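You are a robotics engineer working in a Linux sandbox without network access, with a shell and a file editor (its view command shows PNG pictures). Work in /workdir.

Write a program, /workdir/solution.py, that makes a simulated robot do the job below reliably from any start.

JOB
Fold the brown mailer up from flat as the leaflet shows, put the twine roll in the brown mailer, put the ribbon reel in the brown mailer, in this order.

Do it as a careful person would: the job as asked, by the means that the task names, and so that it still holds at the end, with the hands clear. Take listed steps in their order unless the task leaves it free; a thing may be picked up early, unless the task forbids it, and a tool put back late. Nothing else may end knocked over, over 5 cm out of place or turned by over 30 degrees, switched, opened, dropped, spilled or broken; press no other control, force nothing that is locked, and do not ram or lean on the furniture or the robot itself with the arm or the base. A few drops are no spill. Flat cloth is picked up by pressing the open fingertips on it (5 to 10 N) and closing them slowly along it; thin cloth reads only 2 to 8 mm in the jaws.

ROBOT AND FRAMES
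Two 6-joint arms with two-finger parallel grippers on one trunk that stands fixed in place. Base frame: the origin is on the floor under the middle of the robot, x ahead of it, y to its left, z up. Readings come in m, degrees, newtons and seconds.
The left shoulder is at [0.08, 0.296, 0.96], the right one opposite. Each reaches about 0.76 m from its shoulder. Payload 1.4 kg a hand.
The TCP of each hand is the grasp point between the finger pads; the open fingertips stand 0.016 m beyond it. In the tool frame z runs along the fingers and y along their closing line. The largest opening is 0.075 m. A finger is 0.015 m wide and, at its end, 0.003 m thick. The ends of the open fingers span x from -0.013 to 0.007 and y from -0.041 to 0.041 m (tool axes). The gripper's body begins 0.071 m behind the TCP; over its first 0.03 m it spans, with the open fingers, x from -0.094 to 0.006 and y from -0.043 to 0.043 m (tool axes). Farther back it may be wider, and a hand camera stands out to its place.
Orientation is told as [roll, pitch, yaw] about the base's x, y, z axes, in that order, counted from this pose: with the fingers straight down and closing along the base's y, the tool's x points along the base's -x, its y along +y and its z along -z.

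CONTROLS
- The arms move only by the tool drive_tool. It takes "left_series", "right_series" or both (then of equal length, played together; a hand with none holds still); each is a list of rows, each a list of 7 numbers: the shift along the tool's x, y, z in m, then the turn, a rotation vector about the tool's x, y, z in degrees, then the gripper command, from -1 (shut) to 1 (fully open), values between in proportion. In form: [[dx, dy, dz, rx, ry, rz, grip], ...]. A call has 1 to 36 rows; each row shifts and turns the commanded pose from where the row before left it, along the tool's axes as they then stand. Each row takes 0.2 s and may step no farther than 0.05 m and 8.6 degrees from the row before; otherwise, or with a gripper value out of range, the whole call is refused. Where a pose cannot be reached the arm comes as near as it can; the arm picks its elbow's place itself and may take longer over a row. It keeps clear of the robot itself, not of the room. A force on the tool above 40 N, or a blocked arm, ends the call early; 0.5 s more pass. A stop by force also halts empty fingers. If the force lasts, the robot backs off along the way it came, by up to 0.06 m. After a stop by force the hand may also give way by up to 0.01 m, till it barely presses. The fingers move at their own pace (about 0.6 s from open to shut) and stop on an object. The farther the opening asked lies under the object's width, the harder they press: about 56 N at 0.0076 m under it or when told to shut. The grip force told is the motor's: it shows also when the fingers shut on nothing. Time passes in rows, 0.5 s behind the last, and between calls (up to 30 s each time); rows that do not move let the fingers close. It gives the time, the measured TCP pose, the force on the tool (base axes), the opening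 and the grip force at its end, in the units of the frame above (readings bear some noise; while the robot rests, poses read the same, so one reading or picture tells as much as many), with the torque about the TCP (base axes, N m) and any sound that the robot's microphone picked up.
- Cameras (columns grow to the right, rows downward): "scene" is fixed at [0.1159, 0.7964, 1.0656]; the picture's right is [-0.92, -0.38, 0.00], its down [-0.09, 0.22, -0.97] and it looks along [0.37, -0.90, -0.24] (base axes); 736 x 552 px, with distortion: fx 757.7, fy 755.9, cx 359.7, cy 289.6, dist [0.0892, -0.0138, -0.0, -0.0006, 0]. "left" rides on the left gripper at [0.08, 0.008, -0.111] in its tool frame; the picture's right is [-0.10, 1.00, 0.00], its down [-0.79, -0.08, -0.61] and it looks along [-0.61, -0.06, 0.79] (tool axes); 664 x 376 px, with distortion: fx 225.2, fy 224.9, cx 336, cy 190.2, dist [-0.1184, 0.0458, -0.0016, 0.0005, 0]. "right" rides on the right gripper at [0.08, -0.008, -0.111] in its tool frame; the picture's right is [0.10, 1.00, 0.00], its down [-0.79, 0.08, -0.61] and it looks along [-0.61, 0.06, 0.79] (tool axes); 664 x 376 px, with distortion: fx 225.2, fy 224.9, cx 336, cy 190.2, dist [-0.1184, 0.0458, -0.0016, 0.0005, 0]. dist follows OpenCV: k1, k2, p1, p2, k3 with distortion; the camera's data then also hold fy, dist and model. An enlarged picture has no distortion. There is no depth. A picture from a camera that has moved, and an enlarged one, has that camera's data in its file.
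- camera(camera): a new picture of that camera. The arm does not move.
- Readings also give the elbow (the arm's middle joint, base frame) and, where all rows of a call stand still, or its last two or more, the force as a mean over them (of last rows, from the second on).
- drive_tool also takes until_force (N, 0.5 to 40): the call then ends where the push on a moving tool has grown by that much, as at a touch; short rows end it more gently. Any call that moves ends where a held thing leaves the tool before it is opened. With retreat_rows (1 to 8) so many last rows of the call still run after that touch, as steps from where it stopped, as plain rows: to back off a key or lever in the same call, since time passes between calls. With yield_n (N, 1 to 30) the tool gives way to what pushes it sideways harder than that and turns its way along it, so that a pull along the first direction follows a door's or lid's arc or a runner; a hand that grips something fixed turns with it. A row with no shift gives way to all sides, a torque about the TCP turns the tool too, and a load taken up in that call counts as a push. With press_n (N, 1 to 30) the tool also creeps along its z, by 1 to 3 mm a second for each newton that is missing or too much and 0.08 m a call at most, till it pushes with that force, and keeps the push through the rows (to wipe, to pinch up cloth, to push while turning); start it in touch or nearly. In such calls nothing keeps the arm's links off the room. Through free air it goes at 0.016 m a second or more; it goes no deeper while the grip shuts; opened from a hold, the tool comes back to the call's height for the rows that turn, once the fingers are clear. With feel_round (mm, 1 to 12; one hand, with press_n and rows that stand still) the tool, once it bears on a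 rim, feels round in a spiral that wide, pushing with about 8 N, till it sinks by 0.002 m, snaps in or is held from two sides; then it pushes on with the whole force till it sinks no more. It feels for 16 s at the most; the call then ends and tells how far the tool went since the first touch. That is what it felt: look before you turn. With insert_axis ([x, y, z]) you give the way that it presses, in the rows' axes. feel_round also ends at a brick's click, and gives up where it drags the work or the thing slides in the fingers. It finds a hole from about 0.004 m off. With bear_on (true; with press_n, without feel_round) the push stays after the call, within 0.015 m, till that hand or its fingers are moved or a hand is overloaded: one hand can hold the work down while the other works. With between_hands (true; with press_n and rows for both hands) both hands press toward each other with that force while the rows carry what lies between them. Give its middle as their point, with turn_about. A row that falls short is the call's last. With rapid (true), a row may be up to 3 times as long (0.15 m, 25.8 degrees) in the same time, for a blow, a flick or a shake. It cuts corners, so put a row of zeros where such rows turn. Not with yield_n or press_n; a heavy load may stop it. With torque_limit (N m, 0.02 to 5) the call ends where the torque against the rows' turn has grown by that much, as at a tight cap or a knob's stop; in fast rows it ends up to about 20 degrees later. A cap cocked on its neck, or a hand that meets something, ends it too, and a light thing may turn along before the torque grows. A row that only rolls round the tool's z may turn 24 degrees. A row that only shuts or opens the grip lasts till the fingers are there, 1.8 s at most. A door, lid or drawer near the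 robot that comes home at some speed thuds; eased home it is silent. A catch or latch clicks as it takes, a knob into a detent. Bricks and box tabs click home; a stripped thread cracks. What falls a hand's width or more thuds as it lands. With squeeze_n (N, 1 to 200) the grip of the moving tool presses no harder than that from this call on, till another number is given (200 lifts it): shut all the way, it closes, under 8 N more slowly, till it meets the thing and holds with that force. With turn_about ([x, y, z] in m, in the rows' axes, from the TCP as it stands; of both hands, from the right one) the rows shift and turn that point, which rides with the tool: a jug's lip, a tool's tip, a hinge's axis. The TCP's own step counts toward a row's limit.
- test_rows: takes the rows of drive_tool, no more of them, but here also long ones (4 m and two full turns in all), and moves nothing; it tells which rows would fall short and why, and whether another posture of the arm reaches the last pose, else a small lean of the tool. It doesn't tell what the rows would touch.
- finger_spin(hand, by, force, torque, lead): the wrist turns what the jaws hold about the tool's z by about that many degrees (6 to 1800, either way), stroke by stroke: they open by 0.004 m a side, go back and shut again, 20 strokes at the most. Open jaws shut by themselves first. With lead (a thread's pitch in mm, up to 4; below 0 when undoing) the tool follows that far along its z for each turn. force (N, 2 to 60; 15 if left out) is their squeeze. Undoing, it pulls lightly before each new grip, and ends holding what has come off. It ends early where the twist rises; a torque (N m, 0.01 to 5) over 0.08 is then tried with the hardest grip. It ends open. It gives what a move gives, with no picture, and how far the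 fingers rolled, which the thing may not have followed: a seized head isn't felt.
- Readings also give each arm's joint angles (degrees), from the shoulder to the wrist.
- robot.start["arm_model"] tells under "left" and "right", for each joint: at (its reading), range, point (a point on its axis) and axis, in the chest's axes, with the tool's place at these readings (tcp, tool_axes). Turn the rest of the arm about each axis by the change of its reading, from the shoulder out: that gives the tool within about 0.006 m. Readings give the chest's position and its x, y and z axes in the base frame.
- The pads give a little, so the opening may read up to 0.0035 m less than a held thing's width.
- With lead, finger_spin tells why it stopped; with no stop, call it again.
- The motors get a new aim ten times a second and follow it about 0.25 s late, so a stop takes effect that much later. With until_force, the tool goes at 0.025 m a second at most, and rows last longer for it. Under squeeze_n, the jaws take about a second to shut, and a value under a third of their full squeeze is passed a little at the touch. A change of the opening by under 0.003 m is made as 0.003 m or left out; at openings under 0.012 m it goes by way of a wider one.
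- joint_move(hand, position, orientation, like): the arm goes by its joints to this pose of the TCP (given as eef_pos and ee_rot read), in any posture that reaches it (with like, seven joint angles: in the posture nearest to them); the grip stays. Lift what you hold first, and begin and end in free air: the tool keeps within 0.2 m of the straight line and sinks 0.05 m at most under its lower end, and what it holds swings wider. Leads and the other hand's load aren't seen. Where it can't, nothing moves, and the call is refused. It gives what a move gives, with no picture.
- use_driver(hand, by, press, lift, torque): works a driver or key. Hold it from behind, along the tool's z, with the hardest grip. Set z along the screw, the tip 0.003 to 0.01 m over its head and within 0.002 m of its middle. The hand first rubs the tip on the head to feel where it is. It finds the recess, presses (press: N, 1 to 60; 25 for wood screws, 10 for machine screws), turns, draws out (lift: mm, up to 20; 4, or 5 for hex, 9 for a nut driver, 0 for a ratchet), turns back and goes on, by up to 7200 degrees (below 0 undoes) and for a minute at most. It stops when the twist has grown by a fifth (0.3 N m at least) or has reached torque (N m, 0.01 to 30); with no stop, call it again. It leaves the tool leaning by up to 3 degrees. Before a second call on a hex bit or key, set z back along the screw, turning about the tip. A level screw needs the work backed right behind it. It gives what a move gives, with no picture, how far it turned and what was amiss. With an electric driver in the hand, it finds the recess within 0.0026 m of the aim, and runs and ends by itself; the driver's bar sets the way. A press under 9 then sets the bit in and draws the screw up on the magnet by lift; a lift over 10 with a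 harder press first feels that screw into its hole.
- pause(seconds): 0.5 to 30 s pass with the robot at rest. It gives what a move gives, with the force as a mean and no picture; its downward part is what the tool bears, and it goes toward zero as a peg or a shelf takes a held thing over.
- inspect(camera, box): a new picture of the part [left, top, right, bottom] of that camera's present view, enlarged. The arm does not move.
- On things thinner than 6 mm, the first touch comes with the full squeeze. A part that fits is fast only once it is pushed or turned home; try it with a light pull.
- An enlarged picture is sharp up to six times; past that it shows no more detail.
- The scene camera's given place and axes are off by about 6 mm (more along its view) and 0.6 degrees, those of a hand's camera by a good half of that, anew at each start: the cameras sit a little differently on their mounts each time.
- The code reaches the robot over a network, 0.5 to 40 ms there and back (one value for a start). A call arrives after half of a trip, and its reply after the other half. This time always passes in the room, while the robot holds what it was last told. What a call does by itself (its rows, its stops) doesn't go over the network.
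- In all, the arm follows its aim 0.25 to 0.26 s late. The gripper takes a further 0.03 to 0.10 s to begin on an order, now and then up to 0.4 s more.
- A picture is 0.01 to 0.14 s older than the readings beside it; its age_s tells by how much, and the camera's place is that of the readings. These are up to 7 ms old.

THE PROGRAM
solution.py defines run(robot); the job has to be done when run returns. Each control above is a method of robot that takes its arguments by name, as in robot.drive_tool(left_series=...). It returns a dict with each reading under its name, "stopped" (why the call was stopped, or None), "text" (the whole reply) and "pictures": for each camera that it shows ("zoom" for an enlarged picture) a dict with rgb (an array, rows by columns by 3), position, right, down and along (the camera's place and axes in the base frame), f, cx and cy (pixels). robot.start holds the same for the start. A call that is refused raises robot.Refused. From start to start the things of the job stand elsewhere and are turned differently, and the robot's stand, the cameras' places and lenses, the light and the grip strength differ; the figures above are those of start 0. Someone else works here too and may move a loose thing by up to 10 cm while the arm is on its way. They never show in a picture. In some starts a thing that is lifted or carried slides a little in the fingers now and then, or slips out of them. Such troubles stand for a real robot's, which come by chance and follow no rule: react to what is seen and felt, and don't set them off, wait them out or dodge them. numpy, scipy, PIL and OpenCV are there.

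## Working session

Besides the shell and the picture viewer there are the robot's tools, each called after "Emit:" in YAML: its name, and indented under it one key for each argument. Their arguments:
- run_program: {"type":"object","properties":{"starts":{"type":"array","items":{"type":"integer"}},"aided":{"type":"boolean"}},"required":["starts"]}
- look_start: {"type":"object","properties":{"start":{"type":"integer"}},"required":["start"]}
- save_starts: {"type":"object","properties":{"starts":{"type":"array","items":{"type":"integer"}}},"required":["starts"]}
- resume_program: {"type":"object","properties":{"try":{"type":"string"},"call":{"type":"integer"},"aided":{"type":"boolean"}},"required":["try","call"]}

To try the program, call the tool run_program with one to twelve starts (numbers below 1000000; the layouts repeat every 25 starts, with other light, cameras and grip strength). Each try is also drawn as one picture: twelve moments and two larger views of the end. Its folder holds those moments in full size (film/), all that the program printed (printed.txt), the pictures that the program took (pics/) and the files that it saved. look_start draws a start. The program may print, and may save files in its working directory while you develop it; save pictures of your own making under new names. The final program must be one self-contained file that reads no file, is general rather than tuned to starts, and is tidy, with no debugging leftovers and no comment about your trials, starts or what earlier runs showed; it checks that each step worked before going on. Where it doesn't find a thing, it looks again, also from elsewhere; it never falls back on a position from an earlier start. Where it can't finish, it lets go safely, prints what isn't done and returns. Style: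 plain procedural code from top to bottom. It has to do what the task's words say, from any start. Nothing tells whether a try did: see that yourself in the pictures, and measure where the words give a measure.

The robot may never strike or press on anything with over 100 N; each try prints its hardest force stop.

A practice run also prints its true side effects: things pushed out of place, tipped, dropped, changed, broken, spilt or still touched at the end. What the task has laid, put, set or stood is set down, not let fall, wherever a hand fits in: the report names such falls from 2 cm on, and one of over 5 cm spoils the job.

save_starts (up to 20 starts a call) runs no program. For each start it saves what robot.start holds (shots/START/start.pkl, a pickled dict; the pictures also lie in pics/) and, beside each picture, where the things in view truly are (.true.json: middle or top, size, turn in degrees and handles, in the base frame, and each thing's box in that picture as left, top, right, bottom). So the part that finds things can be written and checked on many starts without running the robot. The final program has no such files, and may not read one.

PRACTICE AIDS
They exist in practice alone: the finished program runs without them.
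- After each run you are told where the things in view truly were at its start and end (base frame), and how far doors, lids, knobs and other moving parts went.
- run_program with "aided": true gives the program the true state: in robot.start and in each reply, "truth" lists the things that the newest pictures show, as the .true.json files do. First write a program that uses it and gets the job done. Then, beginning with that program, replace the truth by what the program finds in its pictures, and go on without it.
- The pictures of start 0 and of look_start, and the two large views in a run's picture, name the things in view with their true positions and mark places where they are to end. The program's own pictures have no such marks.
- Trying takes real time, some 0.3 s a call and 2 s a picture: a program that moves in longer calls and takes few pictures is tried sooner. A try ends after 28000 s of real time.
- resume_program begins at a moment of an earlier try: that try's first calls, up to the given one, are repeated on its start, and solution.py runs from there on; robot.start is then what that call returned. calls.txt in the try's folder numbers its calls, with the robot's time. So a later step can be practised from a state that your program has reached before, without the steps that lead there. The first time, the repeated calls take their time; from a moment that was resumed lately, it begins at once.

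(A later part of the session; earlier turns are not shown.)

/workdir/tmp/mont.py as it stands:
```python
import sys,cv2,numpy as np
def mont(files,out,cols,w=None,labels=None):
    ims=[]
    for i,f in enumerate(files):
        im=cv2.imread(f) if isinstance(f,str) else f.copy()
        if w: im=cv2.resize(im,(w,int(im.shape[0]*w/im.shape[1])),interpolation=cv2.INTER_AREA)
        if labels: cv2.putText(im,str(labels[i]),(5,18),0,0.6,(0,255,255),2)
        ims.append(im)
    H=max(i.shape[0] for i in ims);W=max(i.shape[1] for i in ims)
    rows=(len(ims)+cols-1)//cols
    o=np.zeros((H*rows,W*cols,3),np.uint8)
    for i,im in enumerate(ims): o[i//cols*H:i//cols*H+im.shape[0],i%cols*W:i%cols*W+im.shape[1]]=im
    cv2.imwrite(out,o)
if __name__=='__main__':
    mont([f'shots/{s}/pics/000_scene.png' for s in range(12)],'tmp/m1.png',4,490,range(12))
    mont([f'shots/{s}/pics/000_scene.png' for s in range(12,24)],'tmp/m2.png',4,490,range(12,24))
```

View /workdir/tmp/m1.png

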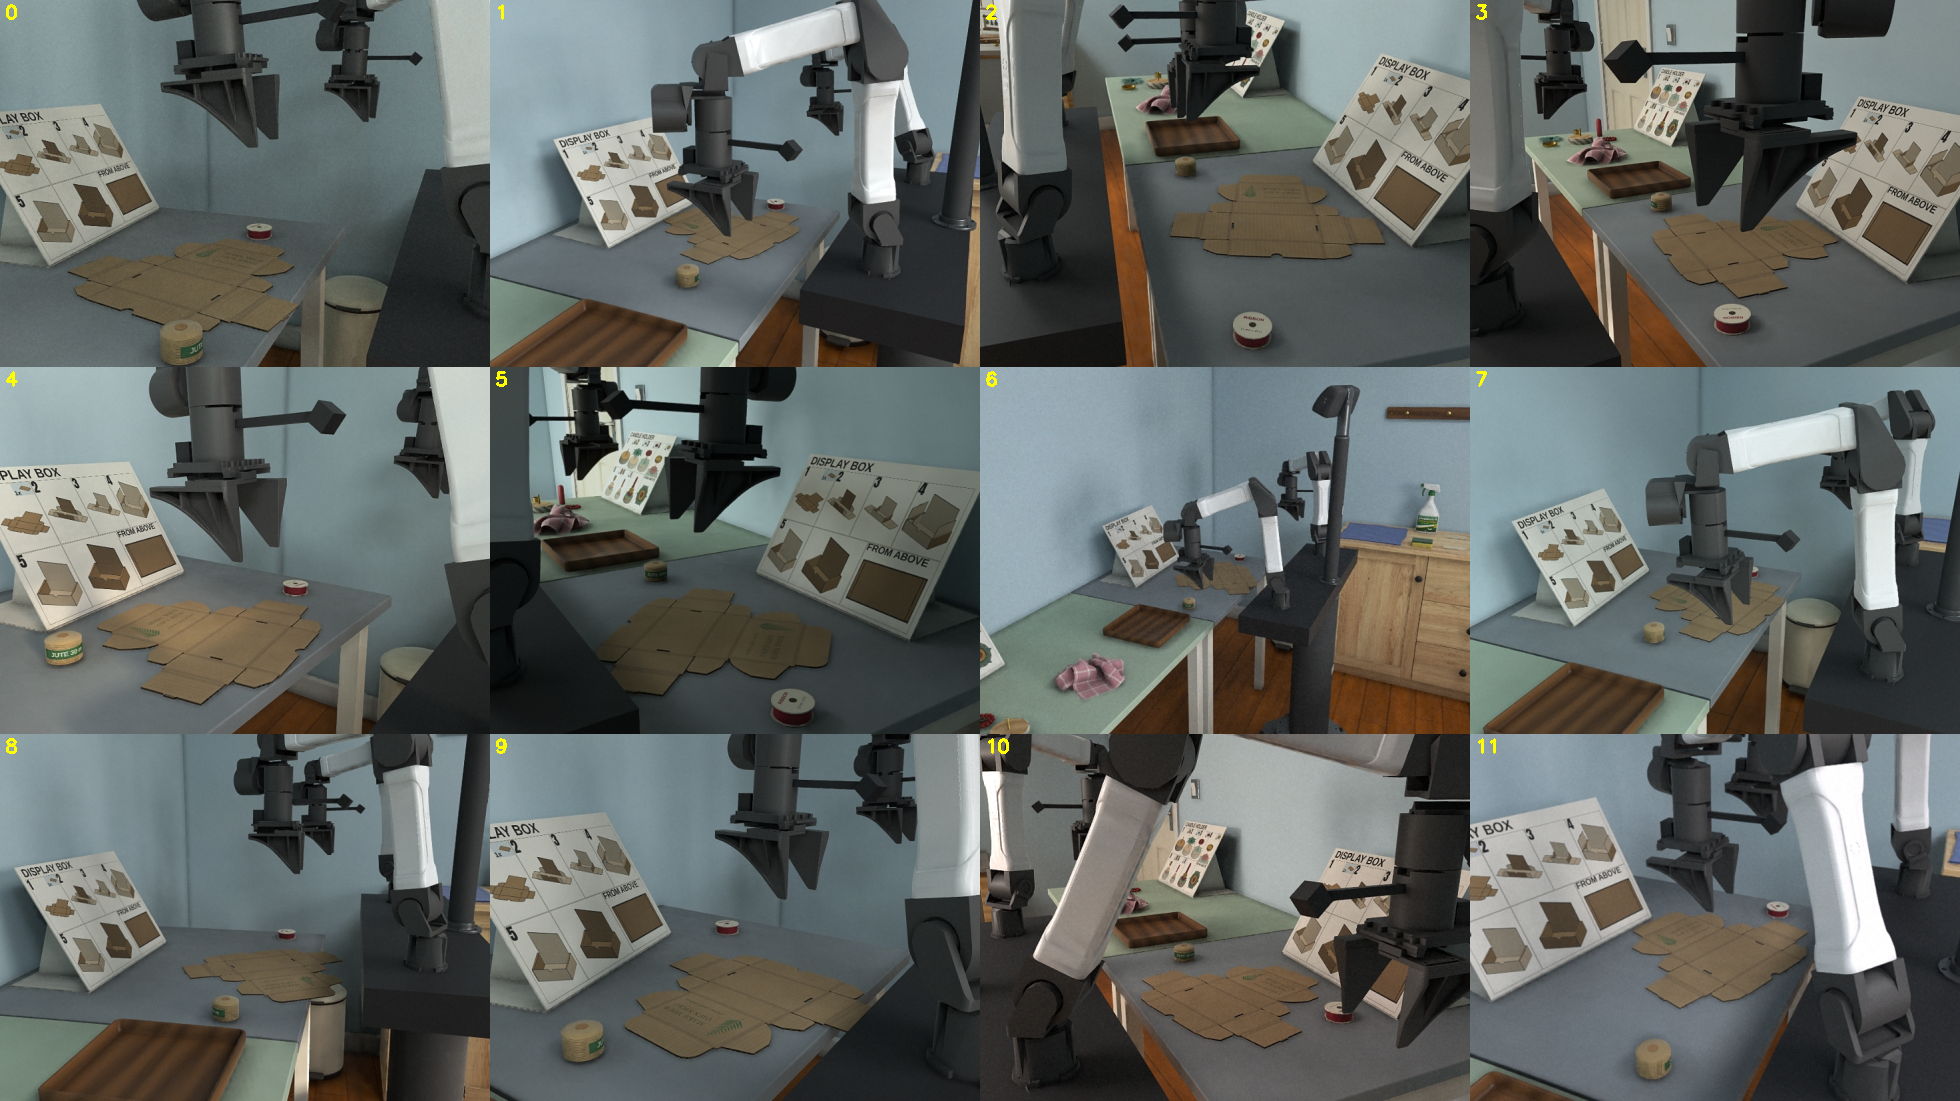

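View /workdir/tmp/m2.png

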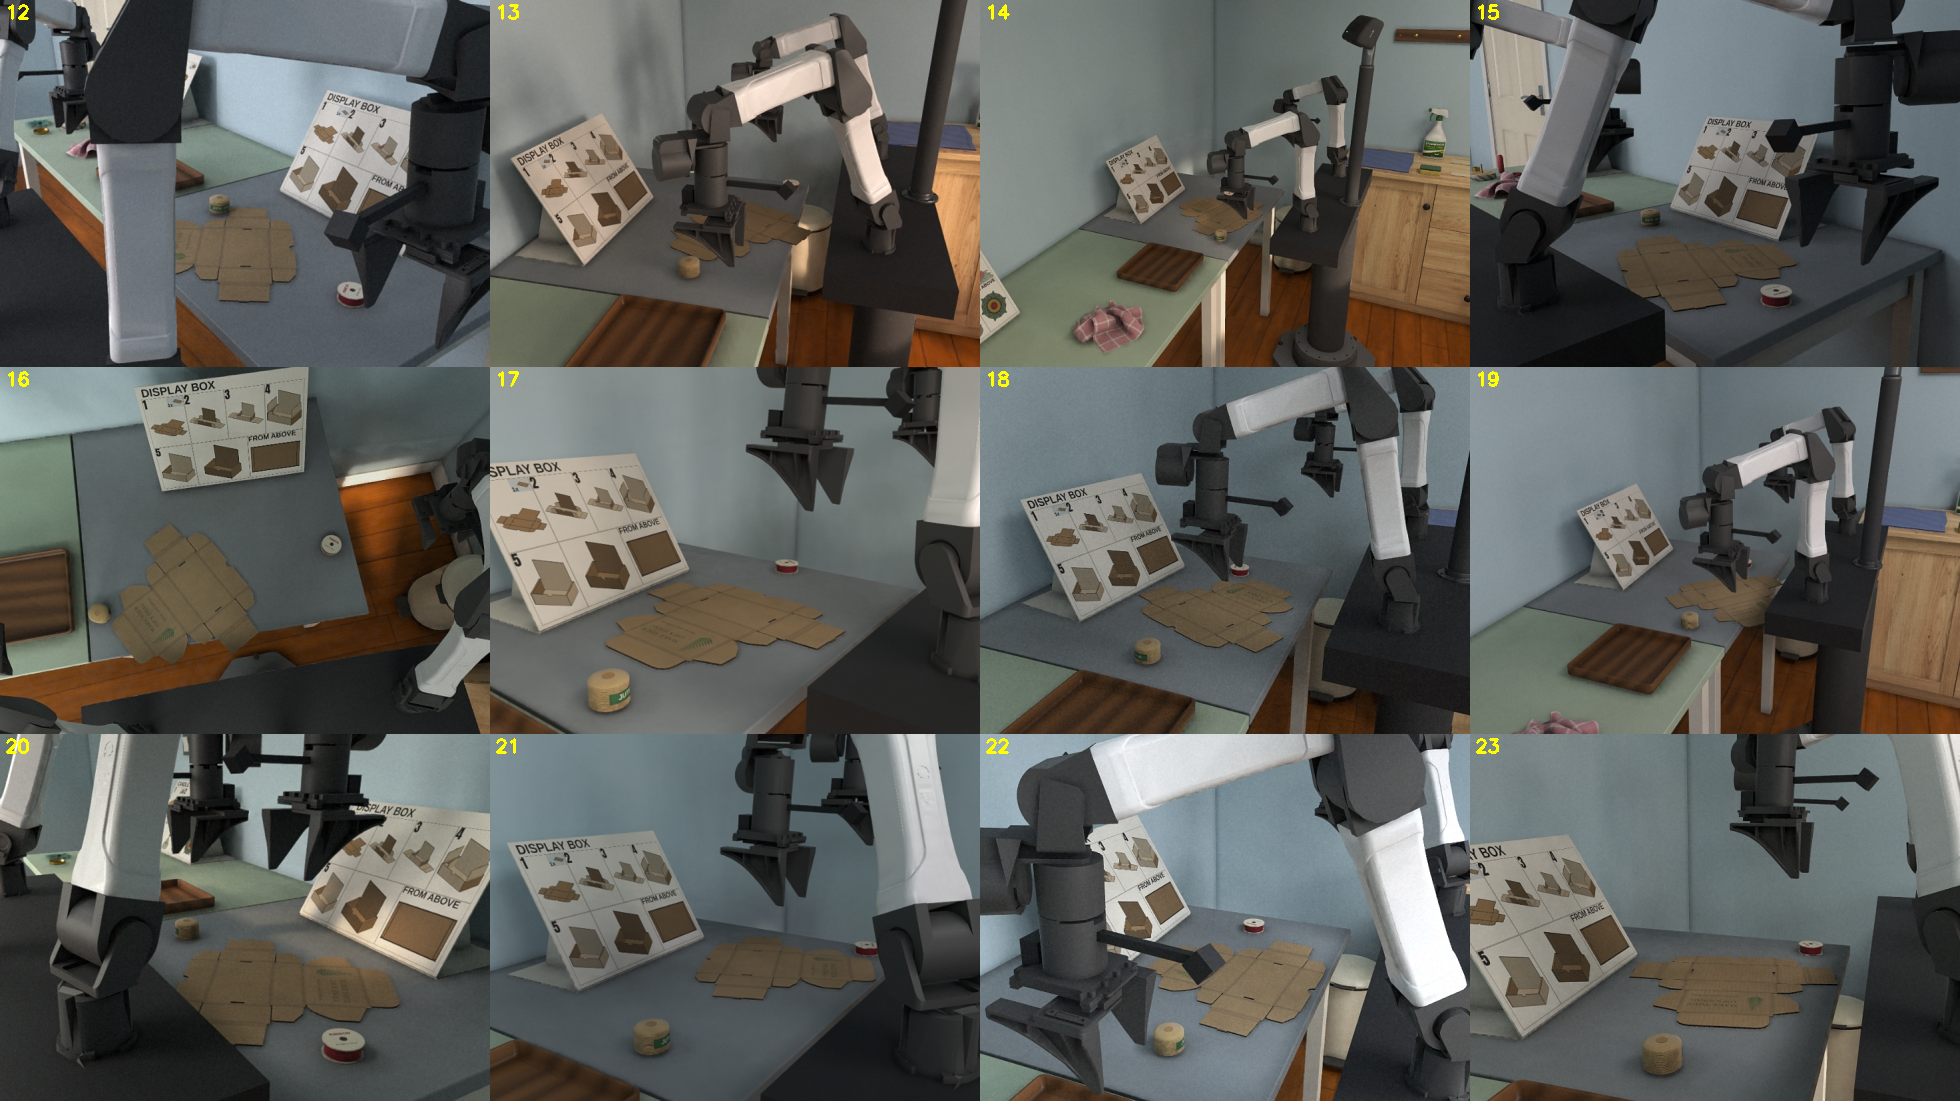

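```bash
cd /workdir; cat > solution.py <<'E'
import numpy as np
def run(robot):
    r=robot.inspect(camera='scene',box=[0,150,300,440])
    print(r['text']); print({k:v for k,v in r['pictures']['zoom'].items() if k!='rgb'}, r['pictures']['zoom']['rgb'].shape)
    robot.inspect(camera='scene',box=[30,190,150,290])
    robot.inspect(camera='scene',box=[130,180,270,290])
    robot.inspect(camera='scene',box=[60,280,190,400])
    robot.inspect(camera='scene',box=[160,260,310,380])
    robot.inspect(camera='scene',box=[290,290,580,410])
    print([m for m in dir(robot) if not m.startswith('_')])
E
```

```text
(no output)
```

Emit:
run_program:
  starts: [21]

```text
start 21: the program ran to its end; ended at 0 s after 6 calls; force stops 0; side effects: none; picture: runs/004_start21/film.png
truly, at the start (base frame, m): brown mailer middle [0.521, -0.139, 0.741], turned 114.0 degrees; twine roll middle [0.442, 0.263, 0.759], turned -50.0 degrees; brown mailer inside top [0.517, -0.141, 0.743], turned 114.0 degrees; ribbon reel middle [0.344, -0.349, 0.75], turned 116.0 degrees; brown mailer right inner wall middle [0.451, 0.02, 0.741], turned to -0.0 degrees (shut 90.0, open 0.0); brown mailer right wall top middle [0.463, -0.007, 0.741], turned to -0.0 degrees (shut 90.0, open 0.0); brown mailer right back ear middle [0.408, -0.072, 0.741], turned to 0.0 degrees (shut 90.0, open 0.0); brown mailer tuck flap middle [0.313, -0.231, 0.741], turned to -0.0 degrees (shut 90.0, open 0.0); brown mailer right outer wall middle [0.475, -0.034, 0.741], turned to -0.0 degrees (shut 90.0, open 0.0); brown mailer right lid wing middle [0.34, -0.114, 0.741], turned to 0.0 degrees (shut 90.0, open 0.0); brown mailer lid middle [0.379, -0.202, 0.741], turned to -0.0 degrees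 (shut 90.0, open 0.0); brown mailer left lid wing middle [0.417, -0.29, 0.741], turned to 0.0 degrees (shut 90.0, open 0.0); brown mailer back wall middle [0.449, -0.171, 0.741], turned to -0.0 degrees (shut 90.0, open 0.0); brown mailer right front ear middle [0.548, -0.01, 0.741], turned to -0.0 degrees (shut 90.0, open 0.0); brown mailer left back ear middle [0.494, -0.268, 0.741], turned to 0.0 degrees (shut 90.0, open 0.0); brown mailer left outer wall middle [0.567, -0.245, 0.741], turned to -0.0 degrees (shut 90.0, open 0.0)
truly, at the end (base frame, m): brown mailer middle [0.521, -0.139, 0.741], turned 114.0 degrees; twine roll middle [0.442, 0.263, 0.759], turned -50.0 degrees; brown mailer inside top [0.517, -0.141, 0.743], turned 114.0 degrees; ribbon reel middle [0.344, -0.349, 0.75], turned 116.0 degrees; brown mailer right inner wall middle [0.451, 0.02, 0.741], turned to -0.0 degrees (shut 90.0, open 0.0); brown mailer right wall top middle [0.463, -0.007, 0.741], turned to -0.0 degrees (shut 90.0, open 0.0); brown mailer right back ear middle [0.408, -0.072, 0.741], turned to 0.0 degrees (shut 90.0, open 0.0); brown mailer tuck flap middle [0.313, -0.231, 0.741], turned to -0.0 degrees (shut 90.0, open 0.0); brown mailer right outer wall middle [0.475, -0.034, 0.741], turned to -0.0 degrees (shut 90.0, open 0.0); brown mailer right lid wing middle [0.34, -0.114, 0.741], turned to 0.0 degrees (shut 90.0, open 0.0); brown mailer lid middle [0.379, -0.202, 0.741], turned to -0.0 degrees (shut 90.0, open 0.0); brown mailer left lid wing middle [0.417, -0.29, 0.741], turned to 0.0 degrees (shut 90.0, open 0.0); brown mailer back wall middle [0.449, -0.171, 0.741], turned to -0.0 degrees (shut 90.0, open 0.0); brown mailer right front ear middle [0.548,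 -0.01, 0.741], turned to -0.0 degrees (shut 90.0, open 0.0); brown mailer left back ear middle [0.494, -0.268, 0.741], turned to 0.0 degrees (shut 90.0, open 0.0); brown mailer left outer wall middle [0.567, -0.245, 0.741], turned to -0.0 degrees (shut 90.0, open 0.0)
truly, parts that move: brown mailer right inner wall turns from 90 (shut) to 0 (open) degrees: -0 at the start, -0 to -0 on the way, -0 at the end; brown mailer right wall top turns from 90 (shut) to 0 (open) degrees: -0 at the start, -0 to -0 on the way, -0 at the end; brown mailer right back ear turns from 90 (shut) to 0 (open) degrees: 0 at the start, 0 to 0 on the way, 0 at the end; brown mailer tuck flap turns from 90 (shut) to 0 (open) degrees: -0 at the start, -0 to -0 on the way, -0 at the end; brown mailer right outer wall turns from 90 (shut) to 0 (open) degrees: -0 at the start, -0 to -0 on the way, -0 at the end; brown mailer right lid wing turns from 90 (shut) to 0 (open) degrees: 0 at the start, 0 to 0 on the way, 0 at the end; brown mailer lid turns from 90 (shut) to 0 (open) degrees: -0 at the start, -0 to -0 on the way, -0 at the end; brown mailer left lid wing turns from 90 (shut) to 0 (open) degrees: 0 at the start, 0 to 0 on the way, 0 at the end
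1.90 times; it has an f, cx and cy of its own
{'position': array([-0.0101,  0.7299,  1.0826]), 'right': array([-0.833 , -0.5533,  0.    ]), 'down': array([-0.1357,  0.2043, -0.9695]), 'along': array([ 0.5364, -0.8076, -0.2452]), 'f': 1440.2, 'cx': 728.9, 'cy': 264.9, 'age_s': 0.038} (550, 736, 3)
['Refused', 'start']
```

```bash
cd /workdir; ls -R runs/004_start21; cat runs/004_start21/calls.txt; python3 -c "
import sys;sys.path.insert(0,'tmp')
from mont import *
import glob
f=sorted(glob.glob('runs/004_start21/pics/*zoom*.png'));print(f)
mont(f,'tmp/m1.png',3)"
```

```text
runs/004_start21:
calls.txt
film
film.png
pics
printed.txt
solution.py

runs/004_start21/film:
00_0s.png
01_0s.png
02_0s.png
03_0s.png
04_0s.png
05_0s.png
06_0s.png
07_0s.png
08_0s.png
09_0s.png
10_0s.png
11_0s.png

runs/004_start21/pics:
000_left.json
000_left.png
000_right.json
000_right.png
000_scene.json
000_scene.png
001_zoom.json
001_zoom.png
002_zoom.json
002_zoom.png
003_zoom.json
003_zoom.png
004_zoom.json
004_zoom.png
005_zoom.json
005_zoom.png
006_zoom.json
006_zoom.png
1 0.0 s inspect
2 0.1 s inspect
3 0.1 s inspect
4 0.1 s inspect
5 0.1 s inspect
6 0.2 s inspect
['runs/004_start21/pics/001_zoom.png', 'runs/004_start21/pics/002_zoom.png', 'runs/004_start21/pics/003_zoom.png', 'runs/004_start21/pics/004_zoom.png', 'runs/004_start21/pics/005_zoom.png', 'runs/004_start21/pics/006_zoom.png']
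```

View /workdir/tmp/m1.png

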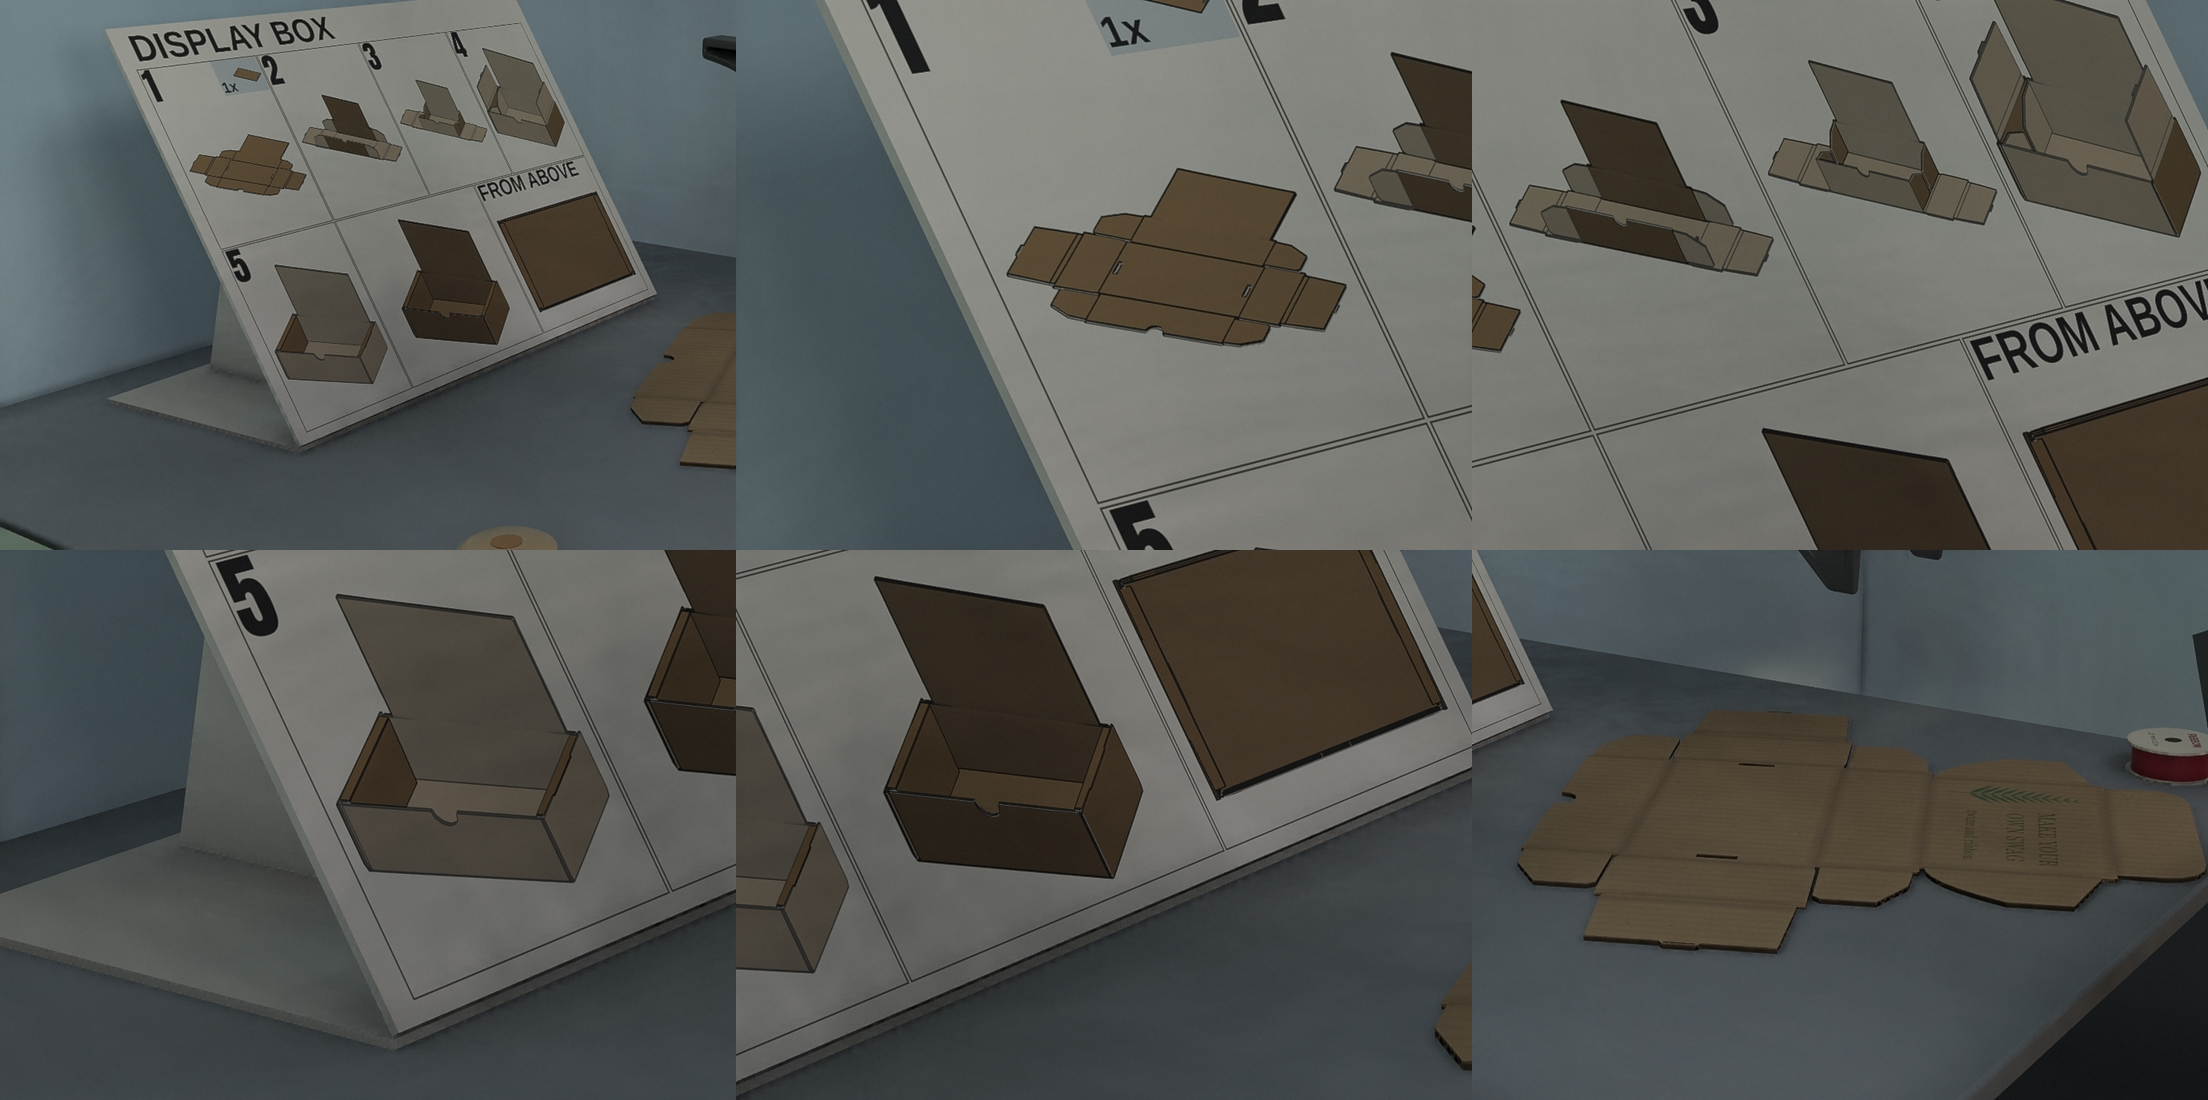

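```bash
cd /workdir; cat > tmp/geo.py <<'E'
import json,numpy as np,collections
acc=collections.defaultdict(lambda:collections.defaultdict(list))
for s in range(40):
    T={}
    for c in ['scene','left','right']:
        for t in json.load(open(f'shots/{s}/pics/000_{c}.true.json'))['things']: T[t['name']]=t
    m=T['brown mailer']; c=np.array(m['centre']); a=np.radians(m['yaw'])
    R=np.array([[np.cos(a),-np.sin(a),0],[np.sin(a),np.cos(a),0],[0,0,1]])
    for n,t in T.items():
        if 'mailer ' not in n: continue
        for k in ['centre','pivot','top']:
            if k in t: acc[n][k].append(R.T@(np.array(t[k])-c))
        if 'handles' in t: acc[n]['h'].append(R.T@(np.array(t['handles'][0])-c))
        if 'axis' in t: acc[n]['axis'].append(R.T@np.array(t['axis'])/1000)
for n in sorted(acc):
    print(n, {k:(np.round(np.mean(v,0)*1000,1).tolist()) for k,v in acc[n].items()}, len(list(acc[n].values())[0]))
E
python3 tmp/geo.py
cat > solution.py <<'E'
import numpy as np, time
def run(robot):
    p=robot.start['pictures']['scene']
    r=robot.inspect(camera='scene',box=[150,220,410,460])
    r=robot.inspect(camera='scene',box=[160,320,300,450])
    r=robot.inspect(camera='scene',box=[270,320,400,450])
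    r=robot.inspect(camera='scene',box=[200,225,330,330])
    r=robot.inspect(camera='scene',box=[280,260,400,380])
    r=robot.drive_tool(right_series=[[0,0,0,0,0,0,1]]*2)
    print(r['text']); print(r.keys(), r['pictures'].keys())
    for i in range(4):
        r=robot.drive_tool(right_series=[[0,0,0,0,0,0,1]]*2)
        print(r['right_eef_pos'],r['right_ee_rot'],r['time_s'])
    for i in range(4):
        r=robot.drive_tool(right_series=[[0,0,0.01,0,0,0,1]]*2)
        print(r['right_eef_pos'],r['right_ee_rot'],r['time_s'],r['right_ft_force'])
    for i in range(4):
        r=robot.drive_tool(right_series=[[0,0,-0.01,0,0,0,1]]*2)
        print(r['right_eef_pos'],r['right_ee_rot'],r['time_s'],r['right_ft_force'])
    for i in range(10):
        r=robot.drive_tool(right_series=[[0,0.001,0,0,0,0,1]]*2)
        print(r['right_eef_pos'],r['right_ee_rot'],r['time_s'],r['right_ft_force'])
    for i in range(10):
        r=robot.drive_tool(right_series=[[0,-0.001,0,0,0,0,1]]*2)
        print(r['right_eef_pos'],r['right_ee_rot'],r['time_s'],r['right_ft_force'])
    print(r['text'])
    print(robot.test_rows(right_series=[[0,0.3,0,0,0,0,1],[0,0.9,0,0,0,0,1]]))
    print(r.get('truth'))
E
```

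```text
brown mailer back wall {'centre': [-0.1, 78.2, 0.0], 'pivot': [-0.1, 51.4, 0.0], 'axis': [1.0, -0.0, 0.0]} 24
brown mailer front wall {'centre': [-0.0, -77.8, 0.0], 'pivot': [-0.1, -51.7, 0.0], 'axis': [-1.0, 0.0, 0.0]} 22
brown mailer inside {'top': [0.0, 4.1, 2.0]} 40
brown mailer left back ear {'centre': [-107.2, 76.8, 0.0], 'pivot': [-84.8, 79.0, 0.0], 'h': [-124.6, 73.0, 0.0], 'axis': [0.0, 1.0, 0.0]} 17
brown mailer left front ear {'centre': [-107.4, -76.5, 0.0], 'pivot': [-85.1, -78.7, 0.0], 'h': [-124.6, -72.6, 0.0], 'axis': [0.0, 1.0, 0.0]} 24
brown mailer left inner wall {'centre': [-173.7, 0.5, 0.0], 'pivot': [-148.2, 0.3, 0.0], 'h': [-192.3, 0.6, 0.0], 'axis': [0.0, 1.0, 0.0]} 20
brown mailer left lid wing {'centre': [-95.9, 155.5, 0.0], 'pivot': [-76.7, 153.1, 0.0], 'h': [-112.7, 166.3, 0.0], 'axis': [0.0, 1.0, 0.0]} 15
brown mailer left outer wall {'centre': [-115.1, 0.3, 0.0], 'pivot': [-88.3, 0.1, 0.0], 'axis': [0.0, 1.0, 0.0]} 23
brown mailer left wall top {'centre': [-144.9, 0.5, 0.0], 'pivot': [-141.3, 0.5, 0.0], 'axis': [0.0, 1.0, 0.0]} 21
brown mailer lid {'centre': [-0.1, 154.5, 0.0], 'pivot': [-0.1, 104.5, 0.0], 'axis': [1.0, -0.0, 0.0]} 19
brown mailer right back ear {'centre': [107.2, 76.5, 0.0], 'pivot': [84.7, 78.7, 0.0], 'h': [124.3, 72.7, 0.0], 'axis': [-0.0, -1.0, 0.0]} 24
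brown mailer right front ear {'centre': [107.3, -76.7, 0.0], 'pivot': [84.8, -78.8, 0.0], 'h': [124.2, -73.0, 0.0], 'axis': [-0.0, -1.0, 0.0]} 22
brown mailer right inner wall {'centre': [173.9, -0.1, 0.0], 'pivot': [148.1, -0.0, 0.0], 'h': [192.3, 0.1, 0.0], 'axis': [0.0, -1.0, 0.0]} 25
brown mailer right lid wing {'centre': [96.1, 155.3, 0.0], 'pivot': [77.0, 152.8, 0.0], 'h': [113.0, 165.9, 0.0], 'axis': [0.0, -1.0, 0.0]} 23
brown mailer right outer wall {'centre': [114.9, -0.1, 0.0], 'pivot': [88.3, -0.2, 0.0], 'axis': [0.0, -1.0, 0.0]} 21
brown mailer right wall top {'centre': [144.9, -0.1, 0.0], 'pivot': [141.3, -0.2, 0.0], 'axis': [0.0, -1.0, 0.0]} 26
brown mailer tuck flap {'centre': [0.2, 227.3, 0.0], 'pivot': [-0.0, 204.5, 0.0], 'h': [-0.0, 242.4, 0.0], 'axis': [1.0, -0.0, 0.0]} 14
```

Emit:
run_program:
  starts: [16]
  aided: true

```text
start 16: the program ran to its end; ended at 31 s after 39 calls; force stops 0; side effects: none; picture: runs/005_start16/film.png
truly, at the start (base frame, m): brown mailer middle [0.416, 0.137, 0.741], turned 29.0 degrees; twine roll middle [0.385, 0.407, 0.759], turned 68.0 degrees; brown mailer inside top [0.414, 0.14, 0.743], turned 29.0 degrees; ribbon reel middle [0.467, -0.243, 0.75], turned -133.0 degrees; wooden tray middle [0.465, 0.595, 0.754], turned -90.0 degrees; brown mailer tuck flap middle [0.305, 0.335, 0.741], turned to -0.0 degrees (shut 90.0, open 0.0); brown mailer right lid wing middle [0.424, 0.319, 0.741], turned to 0.0 degrees (shut 90.0, open 0.0); brown mailer lid middle [0.34, 0.271, 0.741], turned to -0.0 degrees (shut 90.0, open 0.0); brown mailer left lid wing middle [0.256, 0.225, 0.741], turned to 0.0 degrees (shut 90.0, open 0.0); brown mailer right back ear middle [0.472,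 0.256, 0.741], turned to 0.0 degrees (shut 90.0, open 0.0); brown mailer back wall middle [0.377, 0.205, 0.741], turned to -0.0 degrees (shut 90.0, open 0.0)
truly, at the end (base frame, m): brown mailer middle [0.416, 0.137, 0.741], turned 29.0 degrees; twine roll middle [0.385, 0.407, 0.759], turned 68.0 degrees; brown mailer inside top [0.414, 0.14, 0.743], turned 29.0 degrees; ribbon reel middle [0.467, -0.243, 0.75], turned -133.0 degrees; wooden tray middle [0.465, 0.595, 0.754], turned -90.0 degrees; brown mailer tuck flap middle [0.305, 0.335, 0.741], turned to -0.0 degrees (shut 90.0, open 0.0); brown mailer right lid wing middle [0.424, 0.319, 0.741], turned to 0.0 degrees (shut 90.0, open 0.0); brown mailer lid middle [0.34, 0.271, 0.741], turned to -0.0 degrees (shut 90.0, open 0.0); brown mailer left lid wing middle [0.256, 0.225, 0.741], turned to 0.0 degrees (shut 90.0, open 0.0); brown mailer right back ear middle [0.472, 0.256, 0.741], turned to 0.0 degrees (shut 90.0, open 0.0); brown mailer back wall middle [0.377, 0.205, 0.741], turned to -0.0 degrees (shut 90.0, open 0.0)
truly, parts that move: brown mailer tuck flap turns from 90 (shut) to 0 (open) degrees: -0 at the start, -0 to -0 on the way, -0 at the end; brown mailer right lid wing turns from 90 (shut) to 0 (open) degrees: 0 at the start, 0 to 0 on the way, 0 at the end; brown mailer lid turns from 90 (shut) to 0 (open) degrees: -0 at the start, -0 to -0 on the way, -0 at the end; brown mailer left lid wing turns from 90 (shut) to 0 (open) degrees: 0 at the start, 0 to 0 on the way, 0 at the end; brown mailer right back ear turns from 90 (shut) to 0 (open) degrees: 0 at the start, 0 to 0 on the way, 0 at the end; brown mailer back wall turns from 90 (shut) to 0 (open) degrees: -0 at the start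, -0 to -0 on the way, -0 at the end
s': [[0.236, 0.226, 0.741]], 'moves': 'turns', 'axis': [-0.49, 0.87, 0.0], 'pivot': [0.274, 0.232, 0.741], 'now': 0.0, 'shut_open': [90.0, 0.0]}, {'name': 'brown mailer right back ear', 'centre': [0.472, 0.256, 0.741], 'handles': [[0.489, 0.261, 0.741]], 'moves': 'turns', 'axis': [0.49, -0.87, 0.0], 'pivot': [0.451, 0.247, 0.741], 'now': 0.0, 'shut_open': [90.0, 0.0]}, {'name': 'brown mailer back wall', 'centre': [0.377, 0.205, 0.741], 'moves': 'turns', 'axis': [0.87, 0.49, 0.0], 'pivot': [0.39, 0.182, 0.741], 'now': -0.0, 'shut_open': [90.0, 0.0]}], 'pictures': {}}
[{'name': 'brown mailer', 'centre': [0.416, 0.137, 0.741], 'size': [0.176, 0.103, 0.003], 'yaw': 29.0, 'tilt': 0, 'foot_top_z': [0.74, 0.743]}, {'name': 'twine roll', 'centre': [0.385, 0.407, 0.759], 'size': [0.05, 0.05, 0.038], 'yaw': 68.0, 'tilt': 0, 'foot_top_z': [0.74, 0.778]}, {'name': 'brown mailer inside', 'top': [0.414, 0.14, 0.743], 'size': [0.132, 0.076], 'yaw': 29.0}, {'name': 'ribbon reel', 'centre': [0.467, -0.243, 0.75], 'size': [0.054, 0.054, 0.02], 'yaw': -133.0, 'tilt': 0, 'foot_top_z': [0.74, 0.76]}, {'name': 'wooden tray', 'centre': [0.465, 0.595, 0.754], 'size': [0.235, 0.235, 0.028], 'yaw': -90.0, 'tilt': 0, 'foot_top_z': [0.74, 0.768]}, {'name': 'brown mailer tuck flap', 'centre': [0.305, 0.335, 0.741], 'handles': [[0.297, 0.348, 0.741]], 'moves': 'turns', 'axis': [0.87, 0.49, 0.0], 'pivot': [0.316, 0.315, 0.741], 'now': -0.0, 'shut_open': [90.0, 0.0]}, {'name': 'brown mailer right lid wing', 'centre': [0.424, 0.319, 0.741], 'handles': [[0.433, 0.337, 0.741]], 'moves': 'turns', 'axis': [0.49, -0.87, 0.0], 'pivot': [0.408, 0.308, 0.741], 'now': 0.0, 'shut_open': [90.0, 0.0]}, {'name': 'brown mailer lid', 'centre': [0.34, 0.271, 0.741], 'moves': 'turns',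 'axis': [0.87, 0.49, 0.0], 'pivot': [0.365, 0.228, 0.741], 'now': -0.0, 'shut_open': [90.0, 0.0]}, {'name': 'brown mailer left lid wing', 'centre': [0.256, 0.225, 0.741], 'handles': [[0.236, 0.226, 0.741]], 'moves': 'turns', 'axis': [-0.49, 0.87, 0.0], 'pivot': [0.274, 0.232, 0.741], 'now': 0.0, 'shut_open': [90.0, 0.0]}, {'name': 'brown mailer right back ear', 'centre': [0.472, 0.256, 0.741], 'handles': [[0.489, 0.261, 0.741]], 'moves': 'turns', 'axis': [0.49, -0.87, 0.0], 'pivot': [0.451, 0.247, 0.741], 'now': 0.0, 'shut_open': [90.0, 0.0]}, {'name': 'brown mailer back wall', 'centre': [0.377, 0.205, 0.741], 'moves': 'turns', 'axis': [0.87, 0.49, 0.0], 'pivot': [0.39, 0.182, 0.741], 'now': -0.0, 'shut_open': [90.0, 0.0]}]
```

```bash
cd /workdir; cut -c1-900 runs/005_start16/printed.txt | head -90; ls runs/005_start16/pics | head -30; python3 -c "
import sys;sys.path.insert(0,'tmp')
from mont import *
import glob
f=sorted(glob.glob('runs/005_start16/pics/*zoom*.png'));print(f)
mont(f,'tmp/m1.png',3)"
```

```text
time_s: 1.2
left_eef_pos: [0.257, 0.5895, 0.9544]
left_ee_rot: [1.3, 0.5, 0.1]
left_ft_force: [0.0, 0.6, 0.0]
left_mean force: [-0.18, -0.26, -0.6]
left_torque: [0.01, 0.01, -0.02]
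left_width: 0.075
left_grip_force: 0.1
left_joint angles: [-49.7, 22.7, 0.0, 83.2, 73.5, 91.2, -49.6]
left_elbow: [0.1391, 0.393, 1.2039]
right_eef_pos: [0.3803, -0.4483, 0.9469]
right_ee_rot: [-1.6, -1.0, 0.0]
right_ft_force: [-0.4, 0.1, -0.1]
right_mean force: [-0.05, -0.06, 0.01]
right_torque: [0.02, 0.06, 0.0]
right_width: 0.075
right_grip_force: 0.1
right_joint angles: [-21.7, 25.8, 0.0, 80.3, 72.4, 91.1, -21.6]
right_elbow: [0.1849, -0.3502, 1.198]
right joints allow a turn about the tool's z of: [140.0, -100.0]
chest position: [0.0, -0.0, 0.9599]
chest axes: [[1.0, 0.0, 0.0], [0.0, 1.0, 0.0], [0.0, 0.0, 1.0]]
dict_keys(['stopped', 'text', 'time_s', 'left_eef_pos', 'left_ee_rot', 'left_ft_force', 'left_mean force', 'left_torque', 'left_width', 'left_grip_force', 'left_joint angles', 'left_elbow', 'right_eef_pos', 'right_ee_rot', 'right_ft_force', 'right_mean force', 'right_torque', 'right_width', 'right_grip_force', 'right_joint angles', 'right_elbow', "right joints allow a turn about the tool's z of", 'chest position', 'chest axes', 'truth', 'pictures']) dict_keys([])
[0.3803, -0.4483, 0.9469] [-1.6, -1.0, 0.0] 2.1
[0.3803, -0.4483, 0.9469] [-1.6, -1.0, 0.0] 3.0
[0.3803, -0.4483, 0.9469] [-1.6, -1.0, 0.0] 4.0
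[0.3803, -0.4483, 0.9469] [-1.6, -1.0, 0.0] 4.9
[0.381, -0.4485, 0.9295] [-1.7, -1.2, 0.0] 5.8 [0.5, -0.9, 2.1]
[0.3809, -0.4484, 0.9091] [-1.7, -1.1, 0.0] 6.7 [4.5, -1.9, 1.8]
[0.3816, -0.4499, 0.8898] [-1.7, -1.2, -0.1] 7.7 [0.2, 0.2, 2.7]
[0.3819, -0.4495, 0.8691] [-1.7, -1.2, -0.1] 8.6 [-3.1, 1.7, 1.9]
[0.3798, -0.4484, 0.8818] [-1.4, -0.4, 0.0] 9.5 [1.0, 0.4, -0.9]
[0.3797, -0.4488, 0.903] [-1.4, -0.6, -0.1] 10.4 [-0.1, 0.2, -2.4]
[0.38, -0.4482, 0.9224] [-1.4, -0.5, 0.0] 11.4 [-1.8, 0.1, -2.9]
[0.3796, -0.4485, 0.9429] [-1.4, -0.6, -0.1] 12.3 [-1.1, 0.6, -2.3]
[0.38, -0.4467, 0.9428] [-1.4, -0.6, 0.0] 13.2 [0.3, -0.6, -1.1]
[0.3805, -0.4456, 0.9436] [-1.5, -0.7, 0.1] 14.2 [2.3, -1.2, -0.7]
[0.3811, -0.4441, 0.9438] [-1.5, -0.8, 0.1] 15.1 [3.1, -0.5, 1.0]
[0.3811, -0.4416, 0.9449] [-1.6, -1.0, 0.1] 16.0 [-0.3, -1.2, -0.4]
[0.3805, -0.4393, 0.9444] [-1.5, -0.7, 0.1] 16.9 [2.1, -0.8, 0.5]
[0.3804, -0.4377, 0.9448] [-1.4, -0.7, 0.1] 17.9 [1.0, -1.0, -0.9]
[0.3802, -0.4355, 0.9452] [-1.4, -0.7, 0.1] 18.8 [2.4, -0.6, 0.5]
[0.3804, -0.433, 0.9453] [-1.4, -0.7, 0.1] 19.7 [2.0, -1.9, 0.2]
[0.3792, -0.4309, 0.9442] [-1.3, -0.4, 0.1] 20.7 [-4.4, 1.3, -2.7]
[0.3797, -0.4292, 0.9445] [-1.3, -0.5, 0.1] 21.6 [2.1, -1.7, 0.6]
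[0.3791, -0.4299, 0.9444] [-1.3, -0.5, 0.0] 22.5 [0.6, -0.1, -0.3]
[0.3789, -0.4307, 0.9443] [-1.3, -0.5, -0.1] 23.5 [1.1, 0.7, -0.2]
[0.3788, -0.432, 0.9444] [-1.3, -0.5, -0.1] 24.4 [-5.9, 3.5, -2.3]
[0.3795, -0.4342, 0.9455] [-1.5, -0.8, -0.1] 25.3 [-0.8, 2.3, -1.0]
[0.3799, -0.4369, 0.9461] [-1.5, -1.0, -0.1] 26.2 [-5.3, 3.1, -1.8]
[0.3796, -0.4387, 0.9468] [-1.6, -1.1, -0.1] 27.2 [-2.4, 1.2, -1.7]
[0.3792, -0.4403, 0.9463] [-1.6, -1.0, -0.1] 28.1 [-3.2, 2.2, -0.6]
[0.3809, -0.4438, 0.947] [-1.7, -1.4, -0.1] 29.0 [-7.7, 3.8, -1.3]
[0.3804, -0.4449, 0.9469] [-1.7, -1.3, -0.1] 30.0 [-2.5, 1.0, -1.0]
[0.3805, -0.447, 0.9478] [-1.7, -1.3, -0.1] 30.9 [-2.9, 2.3, -0.9]
time_s: 30.9
left_eef_pos: [0.2569, 0.5896, 0.9544]
left_ee_rot: [1.3, 0.5, 0.1]
left_ft_force: [-0.3, -0.8, 0.6]
left_torque: [0.01, -0.02, 0.01]
left_width: 0.075
left_grip_force: 0.0
left_joint angles: [-49.7, 22.7, 0.0, 83.2, 73.5, 91.2, -49.6]
left_elbow: [0.1391, 0.393, 1.2039]
right_eef_pos: [0.3805, -0.447, 0.9478]
right_ee_rot: [-1.7, -1.3, -0.1]
right_ft_force: [-2.9, 2.3, -0.9]
right_torque: [0.01, -0.02, -0.04]
right_width: 0.075
right_grip_force: 0.0
right_joint angles: [-21.5, 25.4, 0.0, 80.6, 72.2, 91.1, -21.4]
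right_elbow: [0.1839, -0.3492, 1.1979]
right joints allow a turn about the tool's z of: [140.0, -100.0]
chest position: [0.0, -0.0, 0.9599]
chest axes: [[1.0, 0.0, 0.0], [0.0, 1.0, 0.0], [0.0, 0.0, 1.0]]
{'stopped': None, 'text': 'right hand would fall short: row 2 (row 2: joint 4 at its end (1 is at the shoulder); short by 0.748 m and 0.0 degrees; no clear posture reaches the last pose from here)', 'right hand would fall short': 'row 2 (row 2: joint 4 at its end (1 is at the shoulder); short by 0.748 m and 0.0 degrees; no clear posture reaches the last pose from here)', 'truth': [{'name': 'brown mailer', 'centre': [0.416, 0.137, 0.741], 'size': [0.176, 0.103, 0.003], 'yaw': 29.0, 'tilt': 0, 'foot_top_z': [0.74, 0.743]}, {'name': 'twine roll', 'centre': [0.385, 0.407, 0.759], 'size': [0.05, 0.05, 0.038], 'yaw': 68.0, 'tilt': 0, 'foot_top_z': [0.74, 0.778]}, {'name': 'brown mailer inside', 'top': [0.414, 0.14, 0.743], 'size': [0.132, 0.076], 'yaw': 29.0}, {'name': 'ribbon reel', 'centre': [0.467, -0.243, 0.75], 'size': [0.054, 0.054, 0.02], 'yaw': -133.0, 'tilt': 0, 'foot_top_z': [0.74, 0
[{'name': 'brown mailer', 'centre': [0.416, 0.137, 0.741], 'size': [0.176, 0.103, 0.003], 'yaw': 29.0, 'tilt': 0, 'foot_top_z': [0.74, 0.743]}, {'name': 'twine roll', 'centre': [0.385, 0.407, 0.759], 'size': [0.05, 0.05, 0.038], 'yaw': 68.0, 'tilt': 0, 'foot_top_z': [0.74, 0.778]}, {'name': 'brown mailer inside', 'top': [0.414, 0.14, 0.743], 'size': [0.132, 0.076], 'yaw': 29.0}, {'name': 'ribbon reel', 'centre': [0.467, -0.243, 0.75], 'size': [0.054, 0.054, 0.02], 'yaw': -133.0, 'tilt': 0, 'foot_top_z': [0.74, 0.76]}, {'name': 'wooden tray', 'centre': [0.465, 0.595, 0.754], 'size': [0.235, 0.235, 0.028], 'yaw': -90.0, 'tilt': 0, 'foot_top_z': [0.74, 0.768]}, {'name': 'brown mailer tuck flap',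 'centre': [0.305, 0.335, 0.741], 'handles': [[0.297, 0.348, 0.741]], 'moves': 'turns', 'axis': [0.87, 0.49, 0.0], 'pivot': [0.316, 0.315, 0.741], 'now': -0.0, 'shut_open': [90.0, 0.0]}, {'name': 'br
000_left.json
000_left.png
000_right.json
000_right.png
000_scene.json
000_scene.png
001_zoom.json
001_zoom.png
002_zoom.json
002_zoom.png
003_zoom.json
003_zoom.png
004_zoom.json
004_zoom.png
005_zoom.json
005_zoom.png
['runs/005_start16/pics/001_zoom.png', 'runs/005_start16/pics/002_zoom.png', 'runs/005_start16/pics/003_zoom.png', 'runs/005_start16/pics/004_zoom.png', 'runs/005_start16/pics/005_zoom.png']
```

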